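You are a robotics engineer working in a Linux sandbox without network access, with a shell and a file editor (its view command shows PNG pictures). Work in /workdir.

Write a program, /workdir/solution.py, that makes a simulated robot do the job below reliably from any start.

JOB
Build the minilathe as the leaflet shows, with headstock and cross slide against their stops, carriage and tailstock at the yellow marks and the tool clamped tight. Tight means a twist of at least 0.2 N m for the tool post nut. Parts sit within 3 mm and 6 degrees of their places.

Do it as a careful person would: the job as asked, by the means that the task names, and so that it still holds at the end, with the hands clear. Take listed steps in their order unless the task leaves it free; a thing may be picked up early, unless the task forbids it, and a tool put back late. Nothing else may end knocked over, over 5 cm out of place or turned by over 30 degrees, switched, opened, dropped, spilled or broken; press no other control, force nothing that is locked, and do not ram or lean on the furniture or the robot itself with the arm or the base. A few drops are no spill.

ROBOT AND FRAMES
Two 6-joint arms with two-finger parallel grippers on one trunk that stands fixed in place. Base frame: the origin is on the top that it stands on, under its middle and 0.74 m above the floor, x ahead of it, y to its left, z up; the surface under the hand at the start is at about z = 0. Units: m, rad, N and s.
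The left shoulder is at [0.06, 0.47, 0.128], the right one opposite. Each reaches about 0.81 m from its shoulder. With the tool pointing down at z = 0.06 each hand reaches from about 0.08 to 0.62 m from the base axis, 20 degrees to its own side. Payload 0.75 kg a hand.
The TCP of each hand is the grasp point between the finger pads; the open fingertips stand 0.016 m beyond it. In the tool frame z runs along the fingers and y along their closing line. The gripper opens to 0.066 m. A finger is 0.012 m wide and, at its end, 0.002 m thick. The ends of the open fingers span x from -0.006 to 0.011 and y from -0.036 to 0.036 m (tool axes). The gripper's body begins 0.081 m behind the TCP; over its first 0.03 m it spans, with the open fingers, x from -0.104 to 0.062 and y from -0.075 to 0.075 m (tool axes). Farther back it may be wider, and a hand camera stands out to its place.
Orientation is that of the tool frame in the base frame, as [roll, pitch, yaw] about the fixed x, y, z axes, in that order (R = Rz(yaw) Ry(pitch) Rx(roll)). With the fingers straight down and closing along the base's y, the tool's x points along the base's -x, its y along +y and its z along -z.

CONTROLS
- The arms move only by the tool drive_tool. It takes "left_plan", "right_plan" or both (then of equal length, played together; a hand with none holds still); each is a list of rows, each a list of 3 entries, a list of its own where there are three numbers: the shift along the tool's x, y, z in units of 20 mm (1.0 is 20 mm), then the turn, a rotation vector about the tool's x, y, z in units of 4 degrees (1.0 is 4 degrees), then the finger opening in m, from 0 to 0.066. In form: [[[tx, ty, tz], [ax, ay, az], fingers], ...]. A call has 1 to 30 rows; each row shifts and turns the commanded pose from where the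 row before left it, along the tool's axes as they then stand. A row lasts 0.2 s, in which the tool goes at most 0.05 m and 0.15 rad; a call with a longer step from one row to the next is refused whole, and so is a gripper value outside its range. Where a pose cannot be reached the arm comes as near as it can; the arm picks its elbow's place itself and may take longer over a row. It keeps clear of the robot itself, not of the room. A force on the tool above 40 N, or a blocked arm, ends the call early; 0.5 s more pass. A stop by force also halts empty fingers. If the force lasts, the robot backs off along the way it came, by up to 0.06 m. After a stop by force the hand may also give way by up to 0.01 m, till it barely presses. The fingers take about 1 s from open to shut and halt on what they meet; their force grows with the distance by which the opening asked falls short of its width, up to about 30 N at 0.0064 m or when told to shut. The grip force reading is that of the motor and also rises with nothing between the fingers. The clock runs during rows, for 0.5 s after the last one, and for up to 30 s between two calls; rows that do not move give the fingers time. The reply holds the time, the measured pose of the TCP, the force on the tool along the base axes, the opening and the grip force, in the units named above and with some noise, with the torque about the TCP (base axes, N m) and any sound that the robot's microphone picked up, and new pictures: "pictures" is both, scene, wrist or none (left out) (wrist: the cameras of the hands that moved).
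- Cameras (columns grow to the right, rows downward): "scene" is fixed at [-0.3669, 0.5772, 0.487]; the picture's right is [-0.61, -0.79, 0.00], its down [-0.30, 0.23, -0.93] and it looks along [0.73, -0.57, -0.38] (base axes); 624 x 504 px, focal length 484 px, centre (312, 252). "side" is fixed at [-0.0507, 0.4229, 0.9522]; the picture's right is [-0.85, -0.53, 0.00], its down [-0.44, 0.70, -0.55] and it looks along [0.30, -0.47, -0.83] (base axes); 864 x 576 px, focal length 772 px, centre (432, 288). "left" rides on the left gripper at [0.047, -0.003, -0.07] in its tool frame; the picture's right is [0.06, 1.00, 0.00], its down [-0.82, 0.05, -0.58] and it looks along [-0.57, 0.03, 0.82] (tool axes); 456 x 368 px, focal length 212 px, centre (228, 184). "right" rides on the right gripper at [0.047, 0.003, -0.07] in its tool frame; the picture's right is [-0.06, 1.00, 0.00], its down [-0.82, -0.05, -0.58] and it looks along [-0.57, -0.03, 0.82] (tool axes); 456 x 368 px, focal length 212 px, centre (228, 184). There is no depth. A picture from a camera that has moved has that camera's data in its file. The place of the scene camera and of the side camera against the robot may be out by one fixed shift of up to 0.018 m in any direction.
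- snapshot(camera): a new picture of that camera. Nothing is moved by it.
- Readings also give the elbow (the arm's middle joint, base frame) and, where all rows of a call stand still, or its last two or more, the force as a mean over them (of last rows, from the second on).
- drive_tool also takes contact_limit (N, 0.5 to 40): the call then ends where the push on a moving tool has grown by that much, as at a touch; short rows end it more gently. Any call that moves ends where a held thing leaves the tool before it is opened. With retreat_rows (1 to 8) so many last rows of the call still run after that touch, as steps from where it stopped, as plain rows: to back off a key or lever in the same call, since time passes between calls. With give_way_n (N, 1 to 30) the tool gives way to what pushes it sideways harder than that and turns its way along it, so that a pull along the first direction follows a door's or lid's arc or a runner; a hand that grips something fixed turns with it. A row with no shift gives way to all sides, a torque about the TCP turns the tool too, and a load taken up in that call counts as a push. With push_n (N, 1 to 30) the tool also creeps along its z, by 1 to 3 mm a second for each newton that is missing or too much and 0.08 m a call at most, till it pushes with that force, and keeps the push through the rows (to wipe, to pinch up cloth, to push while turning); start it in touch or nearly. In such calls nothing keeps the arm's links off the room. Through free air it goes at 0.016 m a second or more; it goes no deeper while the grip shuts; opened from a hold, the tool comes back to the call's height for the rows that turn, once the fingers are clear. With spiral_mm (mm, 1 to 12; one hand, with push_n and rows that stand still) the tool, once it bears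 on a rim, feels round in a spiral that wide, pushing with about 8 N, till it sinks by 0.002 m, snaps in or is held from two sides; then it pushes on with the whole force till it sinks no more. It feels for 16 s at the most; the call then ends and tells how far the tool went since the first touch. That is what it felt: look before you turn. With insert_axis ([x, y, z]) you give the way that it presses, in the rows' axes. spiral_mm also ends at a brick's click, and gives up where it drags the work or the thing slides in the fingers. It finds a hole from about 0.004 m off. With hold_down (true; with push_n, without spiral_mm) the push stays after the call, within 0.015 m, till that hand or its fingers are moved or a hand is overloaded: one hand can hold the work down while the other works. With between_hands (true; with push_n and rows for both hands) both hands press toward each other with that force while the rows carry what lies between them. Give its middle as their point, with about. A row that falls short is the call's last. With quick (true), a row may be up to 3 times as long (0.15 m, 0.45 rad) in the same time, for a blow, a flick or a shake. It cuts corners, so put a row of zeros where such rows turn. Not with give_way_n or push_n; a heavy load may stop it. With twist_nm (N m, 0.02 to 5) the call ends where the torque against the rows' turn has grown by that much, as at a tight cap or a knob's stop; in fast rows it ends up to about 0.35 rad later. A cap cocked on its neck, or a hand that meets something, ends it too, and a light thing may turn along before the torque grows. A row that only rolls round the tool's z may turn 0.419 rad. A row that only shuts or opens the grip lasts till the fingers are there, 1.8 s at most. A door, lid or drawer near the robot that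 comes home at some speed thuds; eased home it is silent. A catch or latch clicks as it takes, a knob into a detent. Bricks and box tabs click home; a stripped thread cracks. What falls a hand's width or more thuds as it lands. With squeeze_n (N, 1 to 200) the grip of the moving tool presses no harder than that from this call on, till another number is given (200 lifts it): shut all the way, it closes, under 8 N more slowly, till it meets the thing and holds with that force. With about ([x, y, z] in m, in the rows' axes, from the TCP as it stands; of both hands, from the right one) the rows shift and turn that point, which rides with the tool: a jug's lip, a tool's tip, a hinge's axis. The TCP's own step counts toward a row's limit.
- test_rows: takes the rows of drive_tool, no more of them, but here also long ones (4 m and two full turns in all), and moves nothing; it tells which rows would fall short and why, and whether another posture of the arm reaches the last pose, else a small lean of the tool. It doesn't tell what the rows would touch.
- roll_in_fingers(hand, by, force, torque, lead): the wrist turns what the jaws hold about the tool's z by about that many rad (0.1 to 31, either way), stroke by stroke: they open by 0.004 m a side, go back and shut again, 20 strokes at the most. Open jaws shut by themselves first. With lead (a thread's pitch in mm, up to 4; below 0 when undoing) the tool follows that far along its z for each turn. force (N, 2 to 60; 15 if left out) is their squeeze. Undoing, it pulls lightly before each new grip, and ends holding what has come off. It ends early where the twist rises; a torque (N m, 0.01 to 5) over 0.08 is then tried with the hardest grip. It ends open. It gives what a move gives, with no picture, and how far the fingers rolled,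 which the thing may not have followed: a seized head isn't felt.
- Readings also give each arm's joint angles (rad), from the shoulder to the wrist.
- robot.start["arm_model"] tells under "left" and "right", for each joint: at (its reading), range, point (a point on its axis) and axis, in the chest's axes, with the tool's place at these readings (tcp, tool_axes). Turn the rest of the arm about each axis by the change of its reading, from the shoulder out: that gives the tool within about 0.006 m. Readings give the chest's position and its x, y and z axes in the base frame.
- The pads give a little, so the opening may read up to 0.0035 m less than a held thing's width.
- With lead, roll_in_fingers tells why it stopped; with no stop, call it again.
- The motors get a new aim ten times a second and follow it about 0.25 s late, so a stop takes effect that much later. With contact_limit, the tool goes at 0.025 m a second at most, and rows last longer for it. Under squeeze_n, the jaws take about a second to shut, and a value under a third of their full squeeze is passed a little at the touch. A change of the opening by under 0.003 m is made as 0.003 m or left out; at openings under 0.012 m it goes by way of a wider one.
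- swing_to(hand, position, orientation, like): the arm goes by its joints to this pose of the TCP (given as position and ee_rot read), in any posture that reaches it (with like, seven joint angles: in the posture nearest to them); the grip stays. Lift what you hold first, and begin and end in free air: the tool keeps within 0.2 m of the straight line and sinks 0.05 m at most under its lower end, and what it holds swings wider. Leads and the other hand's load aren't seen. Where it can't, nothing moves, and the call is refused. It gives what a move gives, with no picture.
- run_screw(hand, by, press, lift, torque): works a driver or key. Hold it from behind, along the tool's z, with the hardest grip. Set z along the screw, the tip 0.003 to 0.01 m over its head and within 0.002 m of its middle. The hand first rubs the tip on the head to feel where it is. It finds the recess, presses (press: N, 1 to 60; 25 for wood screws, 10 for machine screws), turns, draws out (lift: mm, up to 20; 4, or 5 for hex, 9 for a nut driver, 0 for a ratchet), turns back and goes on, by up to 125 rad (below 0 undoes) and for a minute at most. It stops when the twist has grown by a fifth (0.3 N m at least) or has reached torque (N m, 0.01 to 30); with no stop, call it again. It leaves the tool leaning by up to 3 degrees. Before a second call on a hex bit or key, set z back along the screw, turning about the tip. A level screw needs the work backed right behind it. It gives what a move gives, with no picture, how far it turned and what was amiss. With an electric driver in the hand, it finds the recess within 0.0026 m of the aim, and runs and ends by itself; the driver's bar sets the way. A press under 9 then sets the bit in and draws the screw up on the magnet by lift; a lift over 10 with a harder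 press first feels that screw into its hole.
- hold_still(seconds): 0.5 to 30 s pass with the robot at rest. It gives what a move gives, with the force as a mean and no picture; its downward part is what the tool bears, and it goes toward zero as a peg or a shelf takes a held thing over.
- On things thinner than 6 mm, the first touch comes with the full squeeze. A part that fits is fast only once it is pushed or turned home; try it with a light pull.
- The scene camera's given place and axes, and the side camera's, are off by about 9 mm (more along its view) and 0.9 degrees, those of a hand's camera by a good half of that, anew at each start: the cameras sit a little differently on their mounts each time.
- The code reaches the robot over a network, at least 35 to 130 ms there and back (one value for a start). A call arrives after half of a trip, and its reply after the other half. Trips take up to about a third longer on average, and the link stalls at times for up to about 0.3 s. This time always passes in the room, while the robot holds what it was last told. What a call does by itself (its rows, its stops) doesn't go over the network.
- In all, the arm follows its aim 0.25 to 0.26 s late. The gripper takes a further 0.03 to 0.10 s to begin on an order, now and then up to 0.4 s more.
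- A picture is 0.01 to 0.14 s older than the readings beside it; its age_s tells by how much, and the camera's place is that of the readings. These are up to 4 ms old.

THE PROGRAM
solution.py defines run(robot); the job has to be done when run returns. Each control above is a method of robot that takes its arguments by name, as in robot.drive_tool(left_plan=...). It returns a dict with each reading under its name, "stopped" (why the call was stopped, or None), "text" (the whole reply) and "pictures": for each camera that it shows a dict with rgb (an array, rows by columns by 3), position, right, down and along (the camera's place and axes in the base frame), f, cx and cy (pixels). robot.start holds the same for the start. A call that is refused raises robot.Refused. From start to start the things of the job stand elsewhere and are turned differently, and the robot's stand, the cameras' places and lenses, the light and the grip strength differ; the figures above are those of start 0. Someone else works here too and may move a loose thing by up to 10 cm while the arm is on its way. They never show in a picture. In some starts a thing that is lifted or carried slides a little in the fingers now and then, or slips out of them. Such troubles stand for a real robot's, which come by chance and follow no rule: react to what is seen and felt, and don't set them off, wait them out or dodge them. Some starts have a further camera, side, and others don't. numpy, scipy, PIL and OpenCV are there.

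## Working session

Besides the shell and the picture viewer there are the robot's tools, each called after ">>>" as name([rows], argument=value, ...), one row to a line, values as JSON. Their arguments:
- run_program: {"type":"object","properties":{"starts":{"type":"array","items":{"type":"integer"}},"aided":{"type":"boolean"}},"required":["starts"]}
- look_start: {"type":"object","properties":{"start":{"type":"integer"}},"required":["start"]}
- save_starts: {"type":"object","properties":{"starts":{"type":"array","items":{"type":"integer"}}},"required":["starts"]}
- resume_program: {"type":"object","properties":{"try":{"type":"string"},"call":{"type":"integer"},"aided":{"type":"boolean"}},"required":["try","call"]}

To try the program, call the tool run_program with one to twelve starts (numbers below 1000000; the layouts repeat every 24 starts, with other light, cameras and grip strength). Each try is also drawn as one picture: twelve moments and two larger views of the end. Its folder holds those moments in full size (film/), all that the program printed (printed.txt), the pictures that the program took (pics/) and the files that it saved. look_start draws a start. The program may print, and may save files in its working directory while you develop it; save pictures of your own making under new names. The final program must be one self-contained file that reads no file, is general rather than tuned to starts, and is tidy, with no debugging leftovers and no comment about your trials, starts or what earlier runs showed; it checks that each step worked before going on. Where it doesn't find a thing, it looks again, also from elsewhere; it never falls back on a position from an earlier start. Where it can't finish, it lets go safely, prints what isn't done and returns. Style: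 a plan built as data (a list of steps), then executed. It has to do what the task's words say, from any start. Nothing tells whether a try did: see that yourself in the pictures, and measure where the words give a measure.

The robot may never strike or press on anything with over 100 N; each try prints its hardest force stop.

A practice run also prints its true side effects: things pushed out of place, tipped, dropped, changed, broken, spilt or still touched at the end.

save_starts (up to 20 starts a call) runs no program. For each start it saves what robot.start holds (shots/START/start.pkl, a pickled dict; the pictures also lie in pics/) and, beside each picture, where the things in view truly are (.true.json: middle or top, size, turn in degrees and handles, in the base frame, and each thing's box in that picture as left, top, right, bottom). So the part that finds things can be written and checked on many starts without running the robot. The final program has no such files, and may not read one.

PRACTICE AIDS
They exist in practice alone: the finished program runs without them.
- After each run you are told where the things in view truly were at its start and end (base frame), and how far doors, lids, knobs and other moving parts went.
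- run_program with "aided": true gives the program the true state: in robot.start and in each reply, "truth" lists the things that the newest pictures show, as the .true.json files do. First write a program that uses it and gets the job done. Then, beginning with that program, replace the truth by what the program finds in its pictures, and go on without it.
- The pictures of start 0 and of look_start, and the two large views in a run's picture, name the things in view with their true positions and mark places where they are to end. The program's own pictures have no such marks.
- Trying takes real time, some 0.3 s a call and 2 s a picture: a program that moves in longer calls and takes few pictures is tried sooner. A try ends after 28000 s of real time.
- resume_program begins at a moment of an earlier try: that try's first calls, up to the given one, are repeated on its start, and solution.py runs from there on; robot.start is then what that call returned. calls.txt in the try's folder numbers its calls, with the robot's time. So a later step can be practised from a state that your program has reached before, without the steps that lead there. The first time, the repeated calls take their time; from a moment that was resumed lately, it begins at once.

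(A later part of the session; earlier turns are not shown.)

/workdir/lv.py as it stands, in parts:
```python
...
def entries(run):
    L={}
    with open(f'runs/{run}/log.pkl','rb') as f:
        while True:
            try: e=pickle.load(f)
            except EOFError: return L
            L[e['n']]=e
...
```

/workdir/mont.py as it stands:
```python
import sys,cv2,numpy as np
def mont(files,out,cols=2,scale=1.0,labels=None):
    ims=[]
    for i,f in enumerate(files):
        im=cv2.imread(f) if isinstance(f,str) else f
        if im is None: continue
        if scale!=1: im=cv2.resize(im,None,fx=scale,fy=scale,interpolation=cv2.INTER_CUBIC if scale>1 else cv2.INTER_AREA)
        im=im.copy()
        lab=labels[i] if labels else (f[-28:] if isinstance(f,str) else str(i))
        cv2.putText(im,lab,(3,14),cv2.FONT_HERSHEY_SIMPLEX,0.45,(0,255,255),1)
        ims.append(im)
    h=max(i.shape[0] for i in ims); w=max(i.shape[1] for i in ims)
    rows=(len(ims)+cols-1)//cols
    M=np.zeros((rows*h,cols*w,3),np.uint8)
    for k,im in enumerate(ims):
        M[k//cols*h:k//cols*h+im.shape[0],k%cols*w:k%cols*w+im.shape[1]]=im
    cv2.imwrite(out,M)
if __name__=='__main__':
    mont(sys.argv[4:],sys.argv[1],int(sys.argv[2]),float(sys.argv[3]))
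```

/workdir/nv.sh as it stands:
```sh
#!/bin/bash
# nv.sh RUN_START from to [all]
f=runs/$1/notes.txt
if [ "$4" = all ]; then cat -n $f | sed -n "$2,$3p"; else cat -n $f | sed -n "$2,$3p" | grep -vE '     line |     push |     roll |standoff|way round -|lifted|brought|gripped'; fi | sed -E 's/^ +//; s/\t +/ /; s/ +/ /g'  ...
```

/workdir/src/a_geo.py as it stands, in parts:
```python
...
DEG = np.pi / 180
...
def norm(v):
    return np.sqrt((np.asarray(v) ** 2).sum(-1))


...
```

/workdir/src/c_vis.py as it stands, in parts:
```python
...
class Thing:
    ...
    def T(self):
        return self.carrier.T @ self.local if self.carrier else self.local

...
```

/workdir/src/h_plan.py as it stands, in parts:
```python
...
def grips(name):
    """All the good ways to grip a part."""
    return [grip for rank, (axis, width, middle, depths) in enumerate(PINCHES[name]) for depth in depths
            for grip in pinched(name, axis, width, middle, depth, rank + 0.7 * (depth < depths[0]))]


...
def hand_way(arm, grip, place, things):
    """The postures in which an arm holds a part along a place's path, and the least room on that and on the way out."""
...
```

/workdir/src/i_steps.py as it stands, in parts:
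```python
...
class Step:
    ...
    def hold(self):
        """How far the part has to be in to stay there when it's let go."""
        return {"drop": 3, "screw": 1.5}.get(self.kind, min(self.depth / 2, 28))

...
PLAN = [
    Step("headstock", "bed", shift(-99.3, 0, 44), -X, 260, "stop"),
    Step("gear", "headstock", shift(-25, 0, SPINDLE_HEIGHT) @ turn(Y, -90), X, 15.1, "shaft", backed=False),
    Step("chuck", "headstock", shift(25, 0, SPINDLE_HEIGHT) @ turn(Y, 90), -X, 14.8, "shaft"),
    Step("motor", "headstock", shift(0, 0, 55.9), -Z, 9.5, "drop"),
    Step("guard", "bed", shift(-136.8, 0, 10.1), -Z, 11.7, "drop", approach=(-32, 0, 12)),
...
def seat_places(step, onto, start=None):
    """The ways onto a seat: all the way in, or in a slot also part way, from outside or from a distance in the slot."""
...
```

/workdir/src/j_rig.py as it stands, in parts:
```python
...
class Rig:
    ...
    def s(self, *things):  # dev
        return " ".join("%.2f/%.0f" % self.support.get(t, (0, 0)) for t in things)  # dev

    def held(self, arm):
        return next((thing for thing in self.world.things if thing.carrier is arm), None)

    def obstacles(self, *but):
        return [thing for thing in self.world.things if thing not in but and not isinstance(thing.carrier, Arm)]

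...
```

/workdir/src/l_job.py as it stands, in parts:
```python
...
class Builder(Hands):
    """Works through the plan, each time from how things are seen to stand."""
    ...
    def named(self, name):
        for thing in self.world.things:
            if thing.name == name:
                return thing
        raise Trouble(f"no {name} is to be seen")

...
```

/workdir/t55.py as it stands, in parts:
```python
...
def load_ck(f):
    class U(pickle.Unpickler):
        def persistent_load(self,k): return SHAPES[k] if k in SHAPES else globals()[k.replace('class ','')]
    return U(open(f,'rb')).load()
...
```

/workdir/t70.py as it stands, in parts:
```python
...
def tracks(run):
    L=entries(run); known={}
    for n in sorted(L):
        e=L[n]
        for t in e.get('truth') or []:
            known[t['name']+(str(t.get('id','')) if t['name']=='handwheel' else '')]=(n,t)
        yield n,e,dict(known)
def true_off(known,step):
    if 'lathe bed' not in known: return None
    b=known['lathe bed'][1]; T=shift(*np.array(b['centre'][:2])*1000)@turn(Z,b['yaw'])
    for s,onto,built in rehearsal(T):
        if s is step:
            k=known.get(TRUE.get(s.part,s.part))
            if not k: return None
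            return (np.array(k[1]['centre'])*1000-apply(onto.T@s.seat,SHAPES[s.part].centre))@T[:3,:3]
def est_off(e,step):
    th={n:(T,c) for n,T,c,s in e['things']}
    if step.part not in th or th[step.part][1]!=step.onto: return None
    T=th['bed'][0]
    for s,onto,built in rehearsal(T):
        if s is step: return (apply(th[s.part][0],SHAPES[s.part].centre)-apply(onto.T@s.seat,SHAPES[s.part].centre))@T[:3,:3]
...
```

View /workdir/v/a.png

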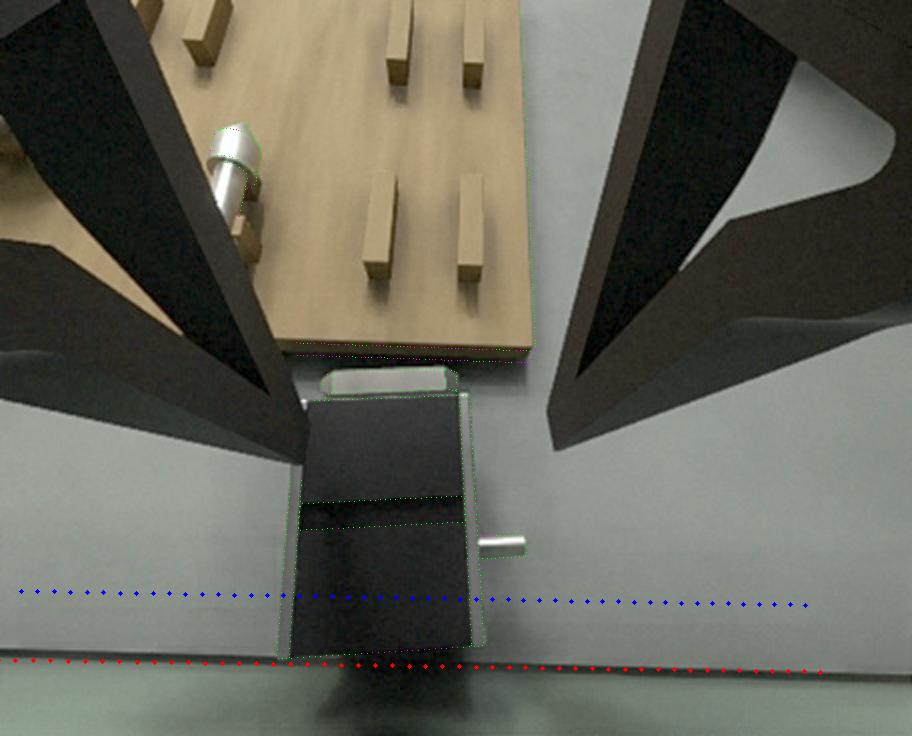

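```bash
cd /workdir && W=150 ./nv.sh 030_start33 393 480; W=150 ./nv.sh 030_start44 176 310 | grep -v STEP; cat > t73.py <<'E'
from t55 import *
from src.l_job import *
S=load_ck('runs/030_start43/ck430.pkl'); B=Builder.__new__(Builder); S['parts']={PLAN[i]:p for i,p in S['parts'].items()}; B.__dict__.update(S)
a=B.arms[0]; nut=B.held(a); g=B.hold(a)[1]; print(g.T, g.width, nut.T[:3,3])
step=PLAN[10]; onto=B.named('ring'); print(onto.T[:3,2])
for p in seat_places(step,onto)[::4]:
    q,l=hand_way(a,g,p,B.obstacles()); print((p.path[-1]@g.T)[2,2],l,q[0]/DEG)
print([(x.T[:3,2].round(2),x.T[2,3]) for x in grips('nut') if x.T[2,2]<-.99])
E
OMP_NUM_THREADS=1 python3 t73.py
```

```text
393 1615 c605 p483 STEP slide
394 1627 c609 p485 inspected slide 1.5/0.3/0.4 
395 -> slide 1.5/0.3/0.6
396 1627 c609 p485 plan slide right cost 7.3 stop 0 w 35 tilt 0 0
400 1647 c618 p492 plan slide right cost 1.9 stop 0 w 35 tilt 1 0
402 1654 c623 p495 released -0.1 [0. 0.36 0.66] 0.6 0.96/86
403 1654 c623 p495 STEP nut
404 1666 c626 p497 inspected nut -0.1/0.3/0.3 
405 -> nut 0.0/0.1/0.1
406 1666 c626 p497 plan nut right cost 8.8 screw 0 w 25 tilt 0 0
410 1688 c634 p503 plan nut right cost 4.7 screw 0 w 24 tilt 1 1
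411 1688 c634 p503 STEP nut
419 1701 c642 p510 stroke 0.31568758609436764
421 1709 c647 p513 STEP nut
422 1711 c648 p513 followed ring [ 0.38 31. ] 0.80/35 [ 0.1 0.74 10.47 -1.3 0.76 0.35] [-0.09 0.41 10.68 -1.21 0.56 0.37] [ 0.02 -0.01 0.11 -0.29 -0.0
423 1711 c648 p513 followed nut [ 0.29 35.9 ] 0.93/35 [-5.09 -2.15 -0.29 0.06 1.25 -5.02]
425 1714 c649 p514 stroke 0.00015742386228820355
427 1723 c656 p519 steered [ 0.62 1.09 -0. ]
428 1723 c656 p519 STEP nut
429 1725 c657 p519 followed nut [ 0.29 33.1 ] 0.82/47 [ 0.32 -0.32 4.72 -3.74 7.98 0.73]
430 1725 c657 p519 followed ring [ 0.31 25. ] 0.98/23 [-0.07 0.54 6.11 -0.11 -0.41 0.04] [-0.05 -0.04 -0.32 -0.09 -0.26 0.03] [ 0.02 -0.02 -0.02 -0.12
432 1727 c658 p520 stroke 0.030961072152971048
433 1729 c660 p520 followed tool [ 0.38 40.4 ] 0.35/38 [-0.24 0.12 -0.49 0.02 -0.54 0.21] [-0.17 0.13 -0.48 0.03 -0.55 0.21] [ 0.02 0.19 -0.11 0.12 -0
434	Traceback (most recent call last):
435 File "solution.py", line 2811, in run_
436 rig.build()
437 ~~~~~~~~~^^
438 File "solution.py", line 2708, in build
439 self.advance(step)
440 ~~~~~~~~~~~~^^^^^^
441 File "solution.py", line 2639, in advance
442 self.set_down(move.arm, move.target) if move.target.kind == "rest" else self.mount(move, step, onto)
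443 ~~~~~~~~~~^^^^^^^^^^^^^^^^^^
444 File "solution.py", line 2355, in mount
445 self.screw(arm, step, onto)
446 ~~~~~~~~~~^^^^^^^^^^^^^^^^^
447 File "solution.py", line 2407, in screw
448 self.wind_back(arm, step, onto)
449 ~~~~~~~~~~~~~~^^^^^^^^^^^^^^^^^
450 File "solution.py", line 2398, in wind_back
451 self.hand_over(arm, nut, grip, self.close_in(arm, nut, grip))
452 ~~~~~~~~~~~~~^^^^^^^^^^^^^^^^
453 File "solution.py", line 2159, in close_in
454 self.shift_to(arm, part.T @ grip.T @ shift(0, 0, -back))
455 ~~~~~~~~~~~~~^^^^^^^^^^^^^^^^^^^^^^^^^^^^^^^^^^^^^^^^^^^
456 File "solution.py", line 1968, in shift_to
457 return self.drive(arm, postures, look, **options)
458 ~~~~~~~~~~^^^^^^^^^^^^^^^^^^^^^^^^^^^^^^^^
459 File "solution.py", line 1900, in drive
460 self.send(arm, *arm.rows(np.r_[aims, aims[-1:]]), look)
461 ~~~~~~~~~^^^^^^^^^^^^^^^^^^^^^^^^^^^^^^^^^^^^^^^^^^^^^^
462 File "solution.py", line 2803, in send
463 return _send(self,*a,**k)
464 File "solution.py", line 1878, in send
465 reply = self.robot.drive_tool(**{arm.name + "_plan": rows[first:last]}, **options)
467 return self._answer()
468 ~~~~~~~~~~~~^^
470 nap()
471 ~~~^^
474 ~~~~~~~~~~~~~^^^^^^^^^^^^^^^^^^^^
475 File "solution.py", line 2797, in _alarm
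476 def _alarm(*a): raise OutOfTime('alarm')
477 ^^^^^^^^^^^^^^^^^^^^^^^^
478	<run_path>.OutOfTime: alarm
479 1745 c662 p523 LEFT ['post', 'ring', 'nut', 'tailstock', 'centre', 'stop', 'wheel', 'wheel']
480 1745 c662 p523 heads 0.6/0.6/0.7 gear 1.3/0.2/0.5 chuck 0.5/0.4/0.3 motor 0.0/0.3/0.2 guard 0.1/0.2/0.2 carri 1.1/0.7/1.6 slide 0.4/1.2/2.3 post 7
177 1040 c343 p253 way round 14.6
178	chuck: the chuck lies the other way round
180 1040 c343 p253 plan chuck left cost 5.3 shaft 0 w 47 tilt 5 30
181 1050 c345 p253 followed chuck [ 0.49 62.7 ] 0.90/63 [ 2.28 -5.41 0.42 0.09 0.68 -1.22]
184 1056 c349 p257 followed wheel [ 0.51 90.1 ] 0.87/81 [ 1.05 -4.09 -0.24 5.28 -0.03 -1.11]
187 1063 c354 p262 plan chuck left cost 4.2 shaft 0 w 45 tilt 6 30
190 1073 c357 p264 followed chuck [ 0.3 37.3] 0.94/27 [ -3.22 1.21 4.97 8.57 -10.77 8.02]
213	chuck: the chuck doesn't go in
216 1146 c388 p294 down [ 0.09 2.07 -1.28 0.04 0.06 -0.07]
217 1152 c393 p297 lies [ 1.17 -0.1 -2.41 0.17 -0.14 -0.66] 0.81/45
218	chuck: the chuck can't be reached
220 1152 c393 p297 plan chuck left cost 8.1 shaft 0 w 47 tilt 15 34
221 1163 c395 p297 followed motor [ 0.38 45.9 ] 0.96/60 [ 1.33 1.1 -1.32 0.84 -0.46 -0.89]
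226 1174 c403 p305 plan chuck left cost 6.2 shaft 0 w 46 tilt 14 33
251	chuck: the chuck doesn't go in
253 1241 c430 p330 plan chuck left cost 10.7 shaft 0 w 46 tilt 35 48
257 1250 c434 p333 followed chuck [ 0.52 101.3 ] 0.72/110 [-2.24 0.64 1.97 6.97 -4.05 8.5 ]
260	chuck: the left arm can't reach
262 1254 c436 p335 plan chuck left cost 11.5 rest 0 w 46 tilt 63 32
264 1266 c440 p339 down [ 0.43 1.72 -0.24 0.01 0.14 0.02]
265 1272 c445 p342 lies [ 0.58 1.84 0.54 -0.04 0.64 0.63] 0.76/106
267 1272 c445 p342 plan chuck right cost 3.5 shaft 0 w 47 tilt 15 21
272 1295 c456 p350 plan chuck right cost 1.8 shaft 0 w 46 tilt 15 21
277 1307 c461 p355 lost chuck 0.32/73
278	chuck: the chuck isn't where it was
283 1328 c472 p365 down [ 0.87 -0.28 -2.7 -0.16 -0.32 0.23]
284 1334 c476 p367 lost chuck 0.20/69
285	chuck: the chuck isn't where it was
286 1334 c476 p367 MISSED [('chuck', inf)]
287 1354 c482 p374 refit chuck -56 209
288 1378 c487 p378 rough [[('chuck', 3338, 0.78)]]
289 1402 c491 p381 way round chuck 3 -90.3
290 1402 c491 p381 close chuck [ 492.94 -439.05 13.47] 3 [('chuck', 3330, 0.75)]
292 1402 c491 p381 plan chuck right cost 6.9 shaft 0 w 47 tilt 43 45
297 1424 c501 p388 plan chuck right cost 5.1 shaft 0 w 47 tilt 44 45
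309 1454 c517 p401 released 0.5 [ 0.02 -0.03 0.18] 0.3 0.93/77
310 1464 c519 p401 LEFT ['motor', 'guard', 'carriage', 'slide', 'post', 'tool', 'ring', 'nut', 'tailstock', 'centre', 'stop', 'wheel', 'wheel']
[[-1.   -0.   -0.03 -1.4 ]
 [-0.    1.   -0.   -0.02]
 [ 0.03 -0.   -1.   16.08]
 [ 0.    0.    0.    1.  ]] 25.0 [474.35 -71.12  42.03]
[-0.01  0.01  1.  ]
-0.9998428911466928 0 [ 57.51  22.87  72.39   5.9   83.09 152.59]
-0.999926995701594 0 [57.29 23.6  71.25  6.62 84.83 92.32]
-0.9996186562417566 0 [57.53 24.3  70.12  5.84 86.52 32.63]
-0.999226212227018 0 [ 57.99  24.29  70.16   4.36  86.48 -26.82]
-0.9991421076721171 0 [ 58.21  23.56  71.32   3.63  84.75 -86.52]
-0.9994504471319545 0 [  57.98   22.86   72.43    4.39   83.05 -146.8 ]
[(array([ 0.,  0., -1.]), np.float64(18.099999999987904)), (array([-0.,  0., -1.]), np.float64(18.099999999987904)), (array([ 0.,  0., -1.]), np.float64(22.39999999998243)), (array([-0.,  0., -1.]), np.float64(22.39999999998243))]
```

```bash
cd /workdir && W=170 ./nv.sh 030_start42 160 175; W=170 ./nv.sh 030_start42 296 313;  OMP_NUM_THREADS=1 python3 - <<'E'
from lv import *
L=entries('030_start42')
print([(n+1,round(float(s[0]),2),round(s[1])) for n in range(225,380) for nm,T,c,s in L[n]['things'] if nm=='headstock' and s and s[0]<0.5])
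E
OMP_NUM_THREADS=1 python3 lv.py 030_start42 219 220 352 375 -S 2 -c 2
```

```text
160 782 c267 p212 plan guard left cost 12.0 drop 0 w 54 tilt 45 45
165 800 c276 p219 plan guard left cost 8.2 drop 0 w 54 tilt 45 45
166 810 c278 p220 lost guard 0.27/315
167	guard: the guard isn't where it was
168 813 c279 p220 STEP guard
169 813 c279 p220 plan guard left cost 12.7 rest 0 w 54 tilt 46 45
171 828 c284 p225 down [ 0.24 -0.8 0.59 -0.31 -0.08 0.15]
172 833 c288 p227 lies [ 0.15 -1.09 0.48 0. 0.06 0.01] 0.90/346
173 833 c288 p227 STEP guard
174 833 c288 p227 plan guard right cost 2.6 drop 0 w 54 tilt 15 15
299 1169 c461 p369 plan ring right cost 4.5 drop 0 w 31 tilt 2 3
309 1224 c475 p380 released 0.3 [-0.17 0.2 -0.01] 0.2 0.91/69
310 1224 c475 p380 MISSED [('headstock', np.float64(180.0))]
311 1224 c475 p380 refit headstock 0 0
312 1386 c508 p408 rough []
313	nut: no headstock is to be seen
[(353, 0.38, 119), (354, 0.37, 95), (359, 0.46, 22), (370, 0.28, 84), (371, 0.23, 96), (372, 0.24, 115), (373, 0.23, 113), (374, 0.26, 112), (375, 0.24, 113), (376, 0.25, 118), (377, 0.26, 126), (378, 0.29, 141), (379, 0.31, 128), (380, 0.19, 95)]
```

View /workdir/v/a.png

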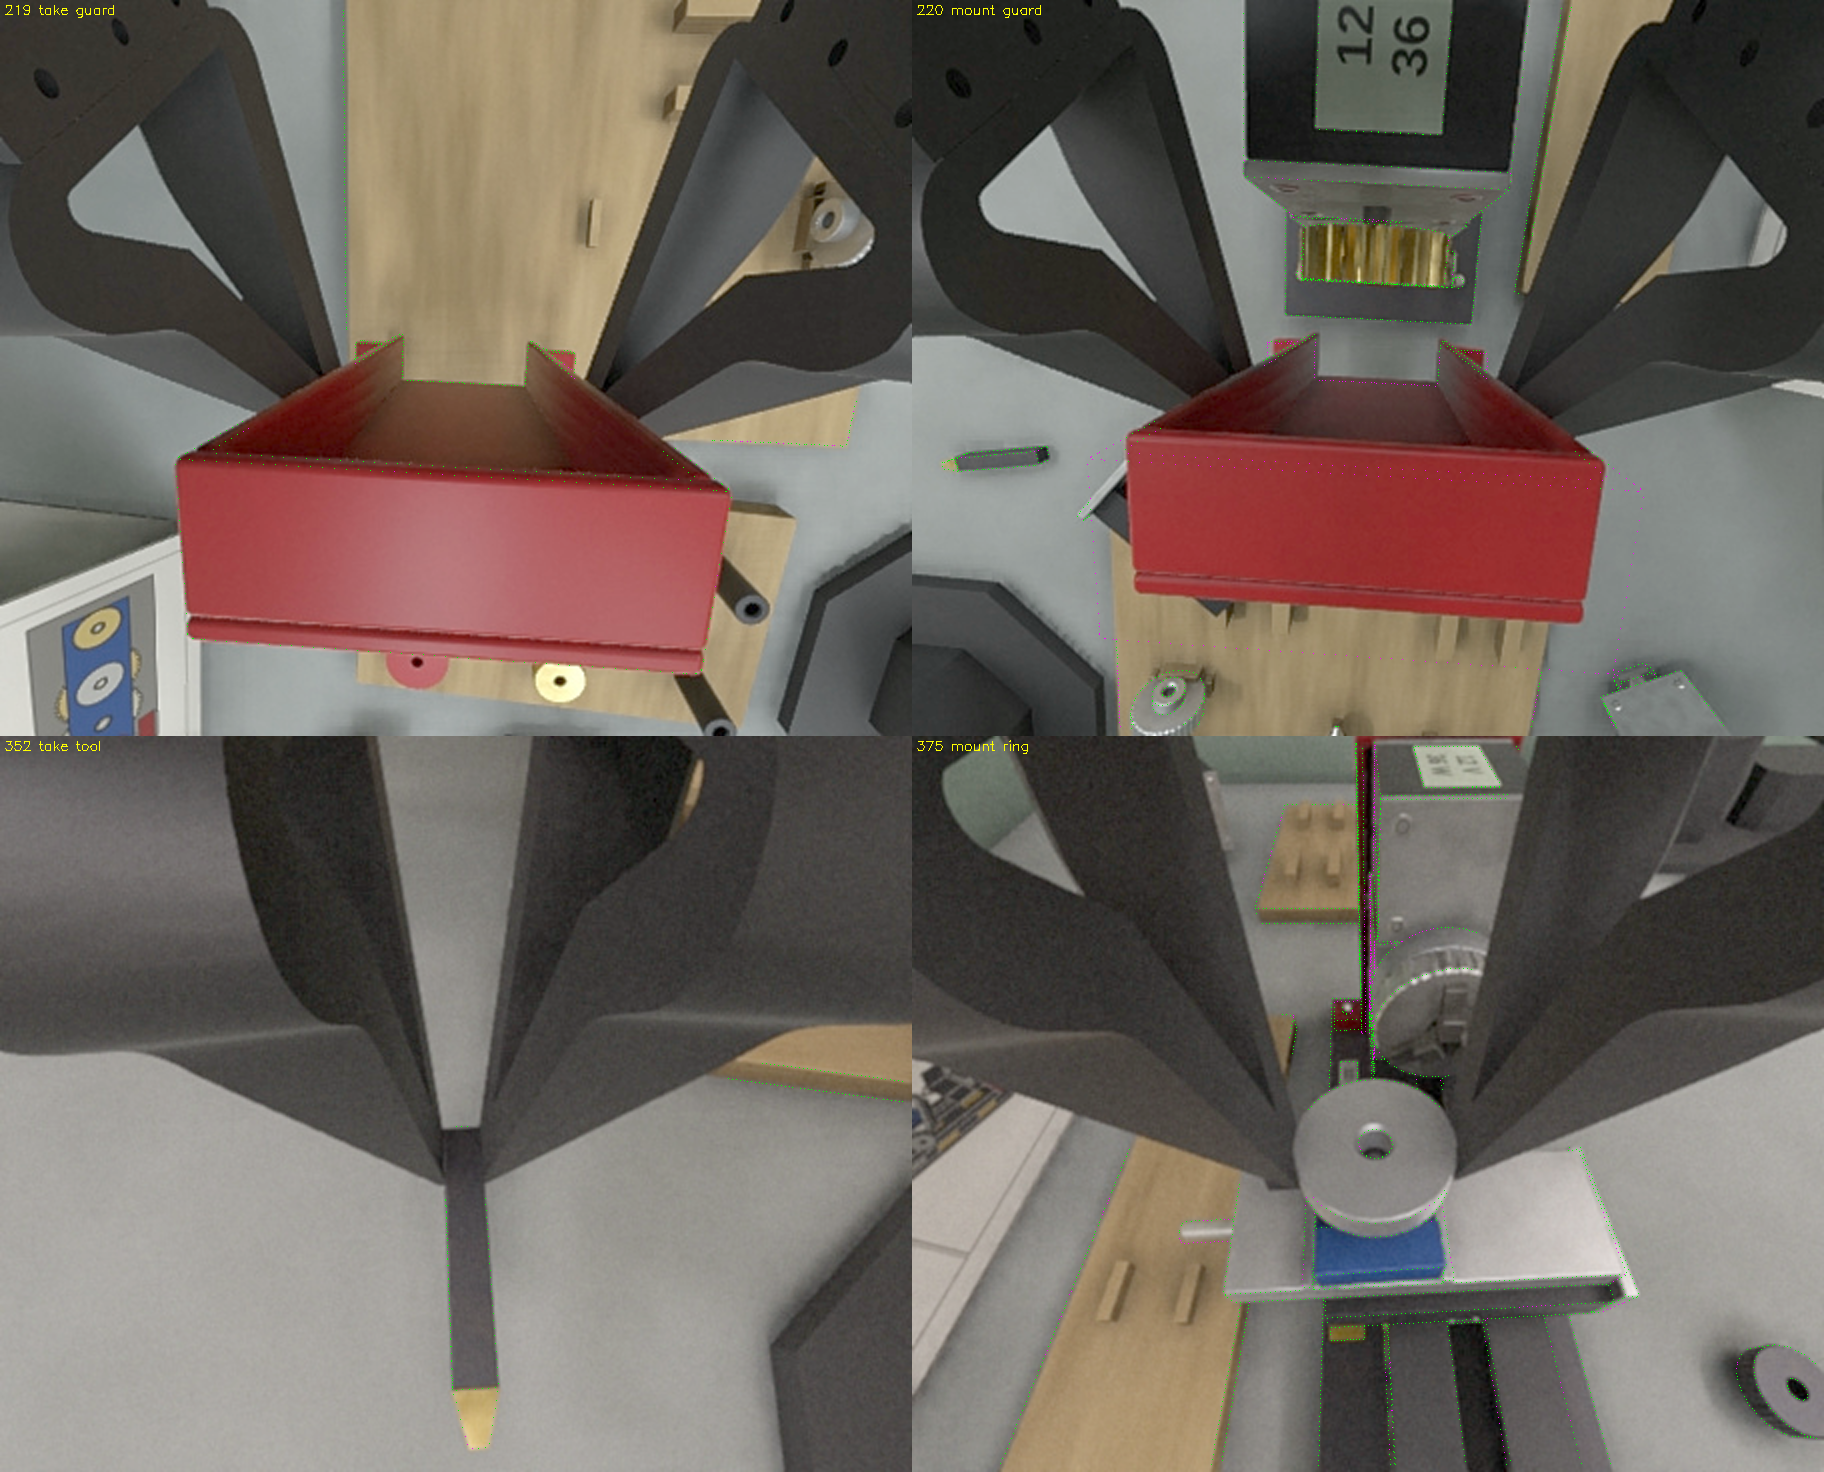

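```bash
cd /workdir; OMP_NUM_THREADS=1 python3 - <<'E'
from t70 import *
import collections
acc=collections.defaultdict(list)
for d in sorted(glob.glob('runs/030_*')):
    rows=list(tracks(d[5:]))
    for i,(n,e,known) in enumerate(rows):
        if e['things'] and (i+1==len(rows) or rows[i+1][1]['tag']!=e['tag']) and e['tag'].startswith('mount'):
            for step in PLAN:
                if e['tag']=='mount '+step.part:
                    a,b=est_off(e,step),true_off(known,step)
                    if a is not None and b is not None and norm(a)<8: acc[step.part].append((a,b))
for k,v in acc.items():
    v=np.array(v); print(k,len(v),'est',v[:,0].mean(0).round(1),'true',v[:,1].mean(0).round(1),'diff',(v[:,0]-v[:,1]).mean(0).round(1),'sd',(v[:,0]-v[:,1]).std(0).round(1),'worst true',np.abs(v[:,1]).max(0).round(1))
for k in('carriage','slide','tool','tailstock'): print(k,[(a.round(1).tolist(),b.round(1).tolist()) for a,b in acc[k]][:9])
E
grep -h "followed" runs/030_*/notes.txt | awk '{print $5}' | sort | uniq -c | tr '\n' ' '; grep -h "followed" runs/030_start{26,28,36,37,40,42,43}/notes.txt | cut -c1-120 | sed -E 's/ +/ /g'
```

```text
headstock 25 est [0.6 0.2 0.2] true [0.5 0.2 0. ] diff [ 0.1 -0.   0.2] sd [0.3 0.4 0.3] worst true [2.4 1.1 0. ]
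chuck 10 est [ 1.  -0.2  0.4] true [ 1.  -0.2 -0.1] diff [0.  0.  0.5] sd [0.3 0.4 0.7] worst true [1.8 1.3 0.7]
motor 8 est [ 0.4 -0.   0.3] true [0.3 0.1 0.3] diff [ 0.2 -0.1 -0. ] sd [0.2 0.4 0.3] worst true [1.2 1.  0.3]
gear 16 est [ 1.  -0.1  0.6] true [1.3 0.  0.3] diff [-0.3 -0.1  0.3] sd [1.8 0.6 0.3] worst true [5.2 1.  0.3]
guard 8 est [ 0.4 -0.   0.2] true [ 0.2 -0.  -0.4] diff [0.2 0.  0.6] sd [0.4 0.4 0.2] worst true [0.9 0.6 0.4]
carriage 10 est [ 0.3 -0.2  0.1] true [ 0.2  0.1 -0.2] diff [ 0.1 -0.2  0.3] sd [0.4 0.3 0.1] worst true [2.  1.  0.2]
slide 8 est [-0.5  0.2  0.5] true [-0.6  0.2 -0. ] diff [ 0.1 -0.   0.6] sd [0.3 0.4 0.3] worst true [2.  0.9 0. ]
post 6 est [-0.7  0.3  0.9] true [-1.   0.3  0.3] diff [0.3 0.  0.6] sd [0.2 0.4 0.3] worst true [4.  0.8 0.3]
tool 5 est [-0.6 -0.5  0.9] true [-0.5 -0.3  0.4] diff [-0.1 -0.1  0.5] sd [0.3 0.4 0.3] worst true [1.1 1.2 0.4]
ring 4 est [-0.6 -0.3  1.1] true [-0.5 -0.3  0.4] diff [-0.2 -0.   0.7] sd [0.3 0.4 0.4] worst true [2.  1.2 0.4]
tailstock 1 est [ 0.1 -0.1  0.2] true [-0.3  1.  -0.2] diff [ 0.4 -1.1  0.3] sd [0. 0. 0.] worst true [0.3 1.  0.2]
carriage [([0.1, -0.2, 0.1], [0.0, -0.0, -0.2]), ([0.2, -0.2, 0.2], [0.0, -0.0, -0.2]), ([-0.1, -0.5, -0.0], [0.0, -0.0, -0.2]), ([0.1, -0.1, -0.1], [0.0, -0.0, -0.2]), ([-0.2, -0.4, 0.2], [0.0, -0.0, -0.2]), ([1.2, 0.1, 0.0], [0.6, 1.0, -0.2]), ([0.0, 0.2, 0.1], [-0.0, -0.2, -0.2]), ([-0.4, 0.0, 0.1], [-1.0, -0.0, -0.2]), ([1.4, -0.6, 0.2], [2.0, -0.0, -0.2])]
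slide [([0.1, 0.0, 0.3], [-0.0, 0.3, -0.0]), ([-1.1, 0.3, 0.8], [-1.0, 0.3, -0.0]), ([-0.6, 0.1, 0.5], [-1.0, 0.3, -0.0]), ([-0.8, 0.9, 1.1], [-1.0, 0.3, -0.0]), ([-0.4, 0.0, 0.6], [-0.3, 0.9, -0.0]), ([0.9, 0.4, 0.1], [0.3, 0.1, -0.0]), ([-0.2, -0.3, 0.3], [-0.0, -0.7, -0.0]), ([-2.1, 0.2, 0.4], [-2.0, 0.3, -0.0])]
tool [([-1.5, -1.3, 0.5], [-1.1, -1.2, 0.4]), ([-0.1, -0.2, 0.9], [-0.1, -0.2, 0.4]), ([-0.6, -0.2, 0.7], [-1.1, 0.0, 0.4]), ([0.9, -0.7, 1.0], [0.9, -1.2, 0.4]), ([-1.4, 0.1, 1.2], [-1.1, 0.8, 0.4])]
tailstock [([0.1, -0.1, 0.2], [-0.3, 1.0, -0.2])]
      2 bed       4 chuck       1 gear       7 guard       5 headstock       2 motor       2 nut       2 ring       1 slide       1 tailstock       2 tool       2 wheel  363 c76 p60 followed headstock [ 0.33 295.1 ] 0.81/286 [ 0.13 0.52 -5.45 0.78 -0.14 0.06]
 670 c235 p191 followed guard [ 0.54 333. ] 0.67/320 [-0.11 1.9 -1.46 1.1 0.13 -3.76]
 696 c250 p204 followed guard [ 0.53 329. ] 0.85/304 [ 0.01 -0.14 -6.72 -0.18 0.01 0.17]
 519 c135 p109 followed gear [ 0.5 112.5] 0.74/98 [ 3.5 -0.74 -1.85 2.07 -13.74 -3.85]
 1002 c374 p295 followed slide [ 0.4 222.4] 0.90/233 [ 0. 0.67 -2.6 0.66 -0.3 0.04]
```

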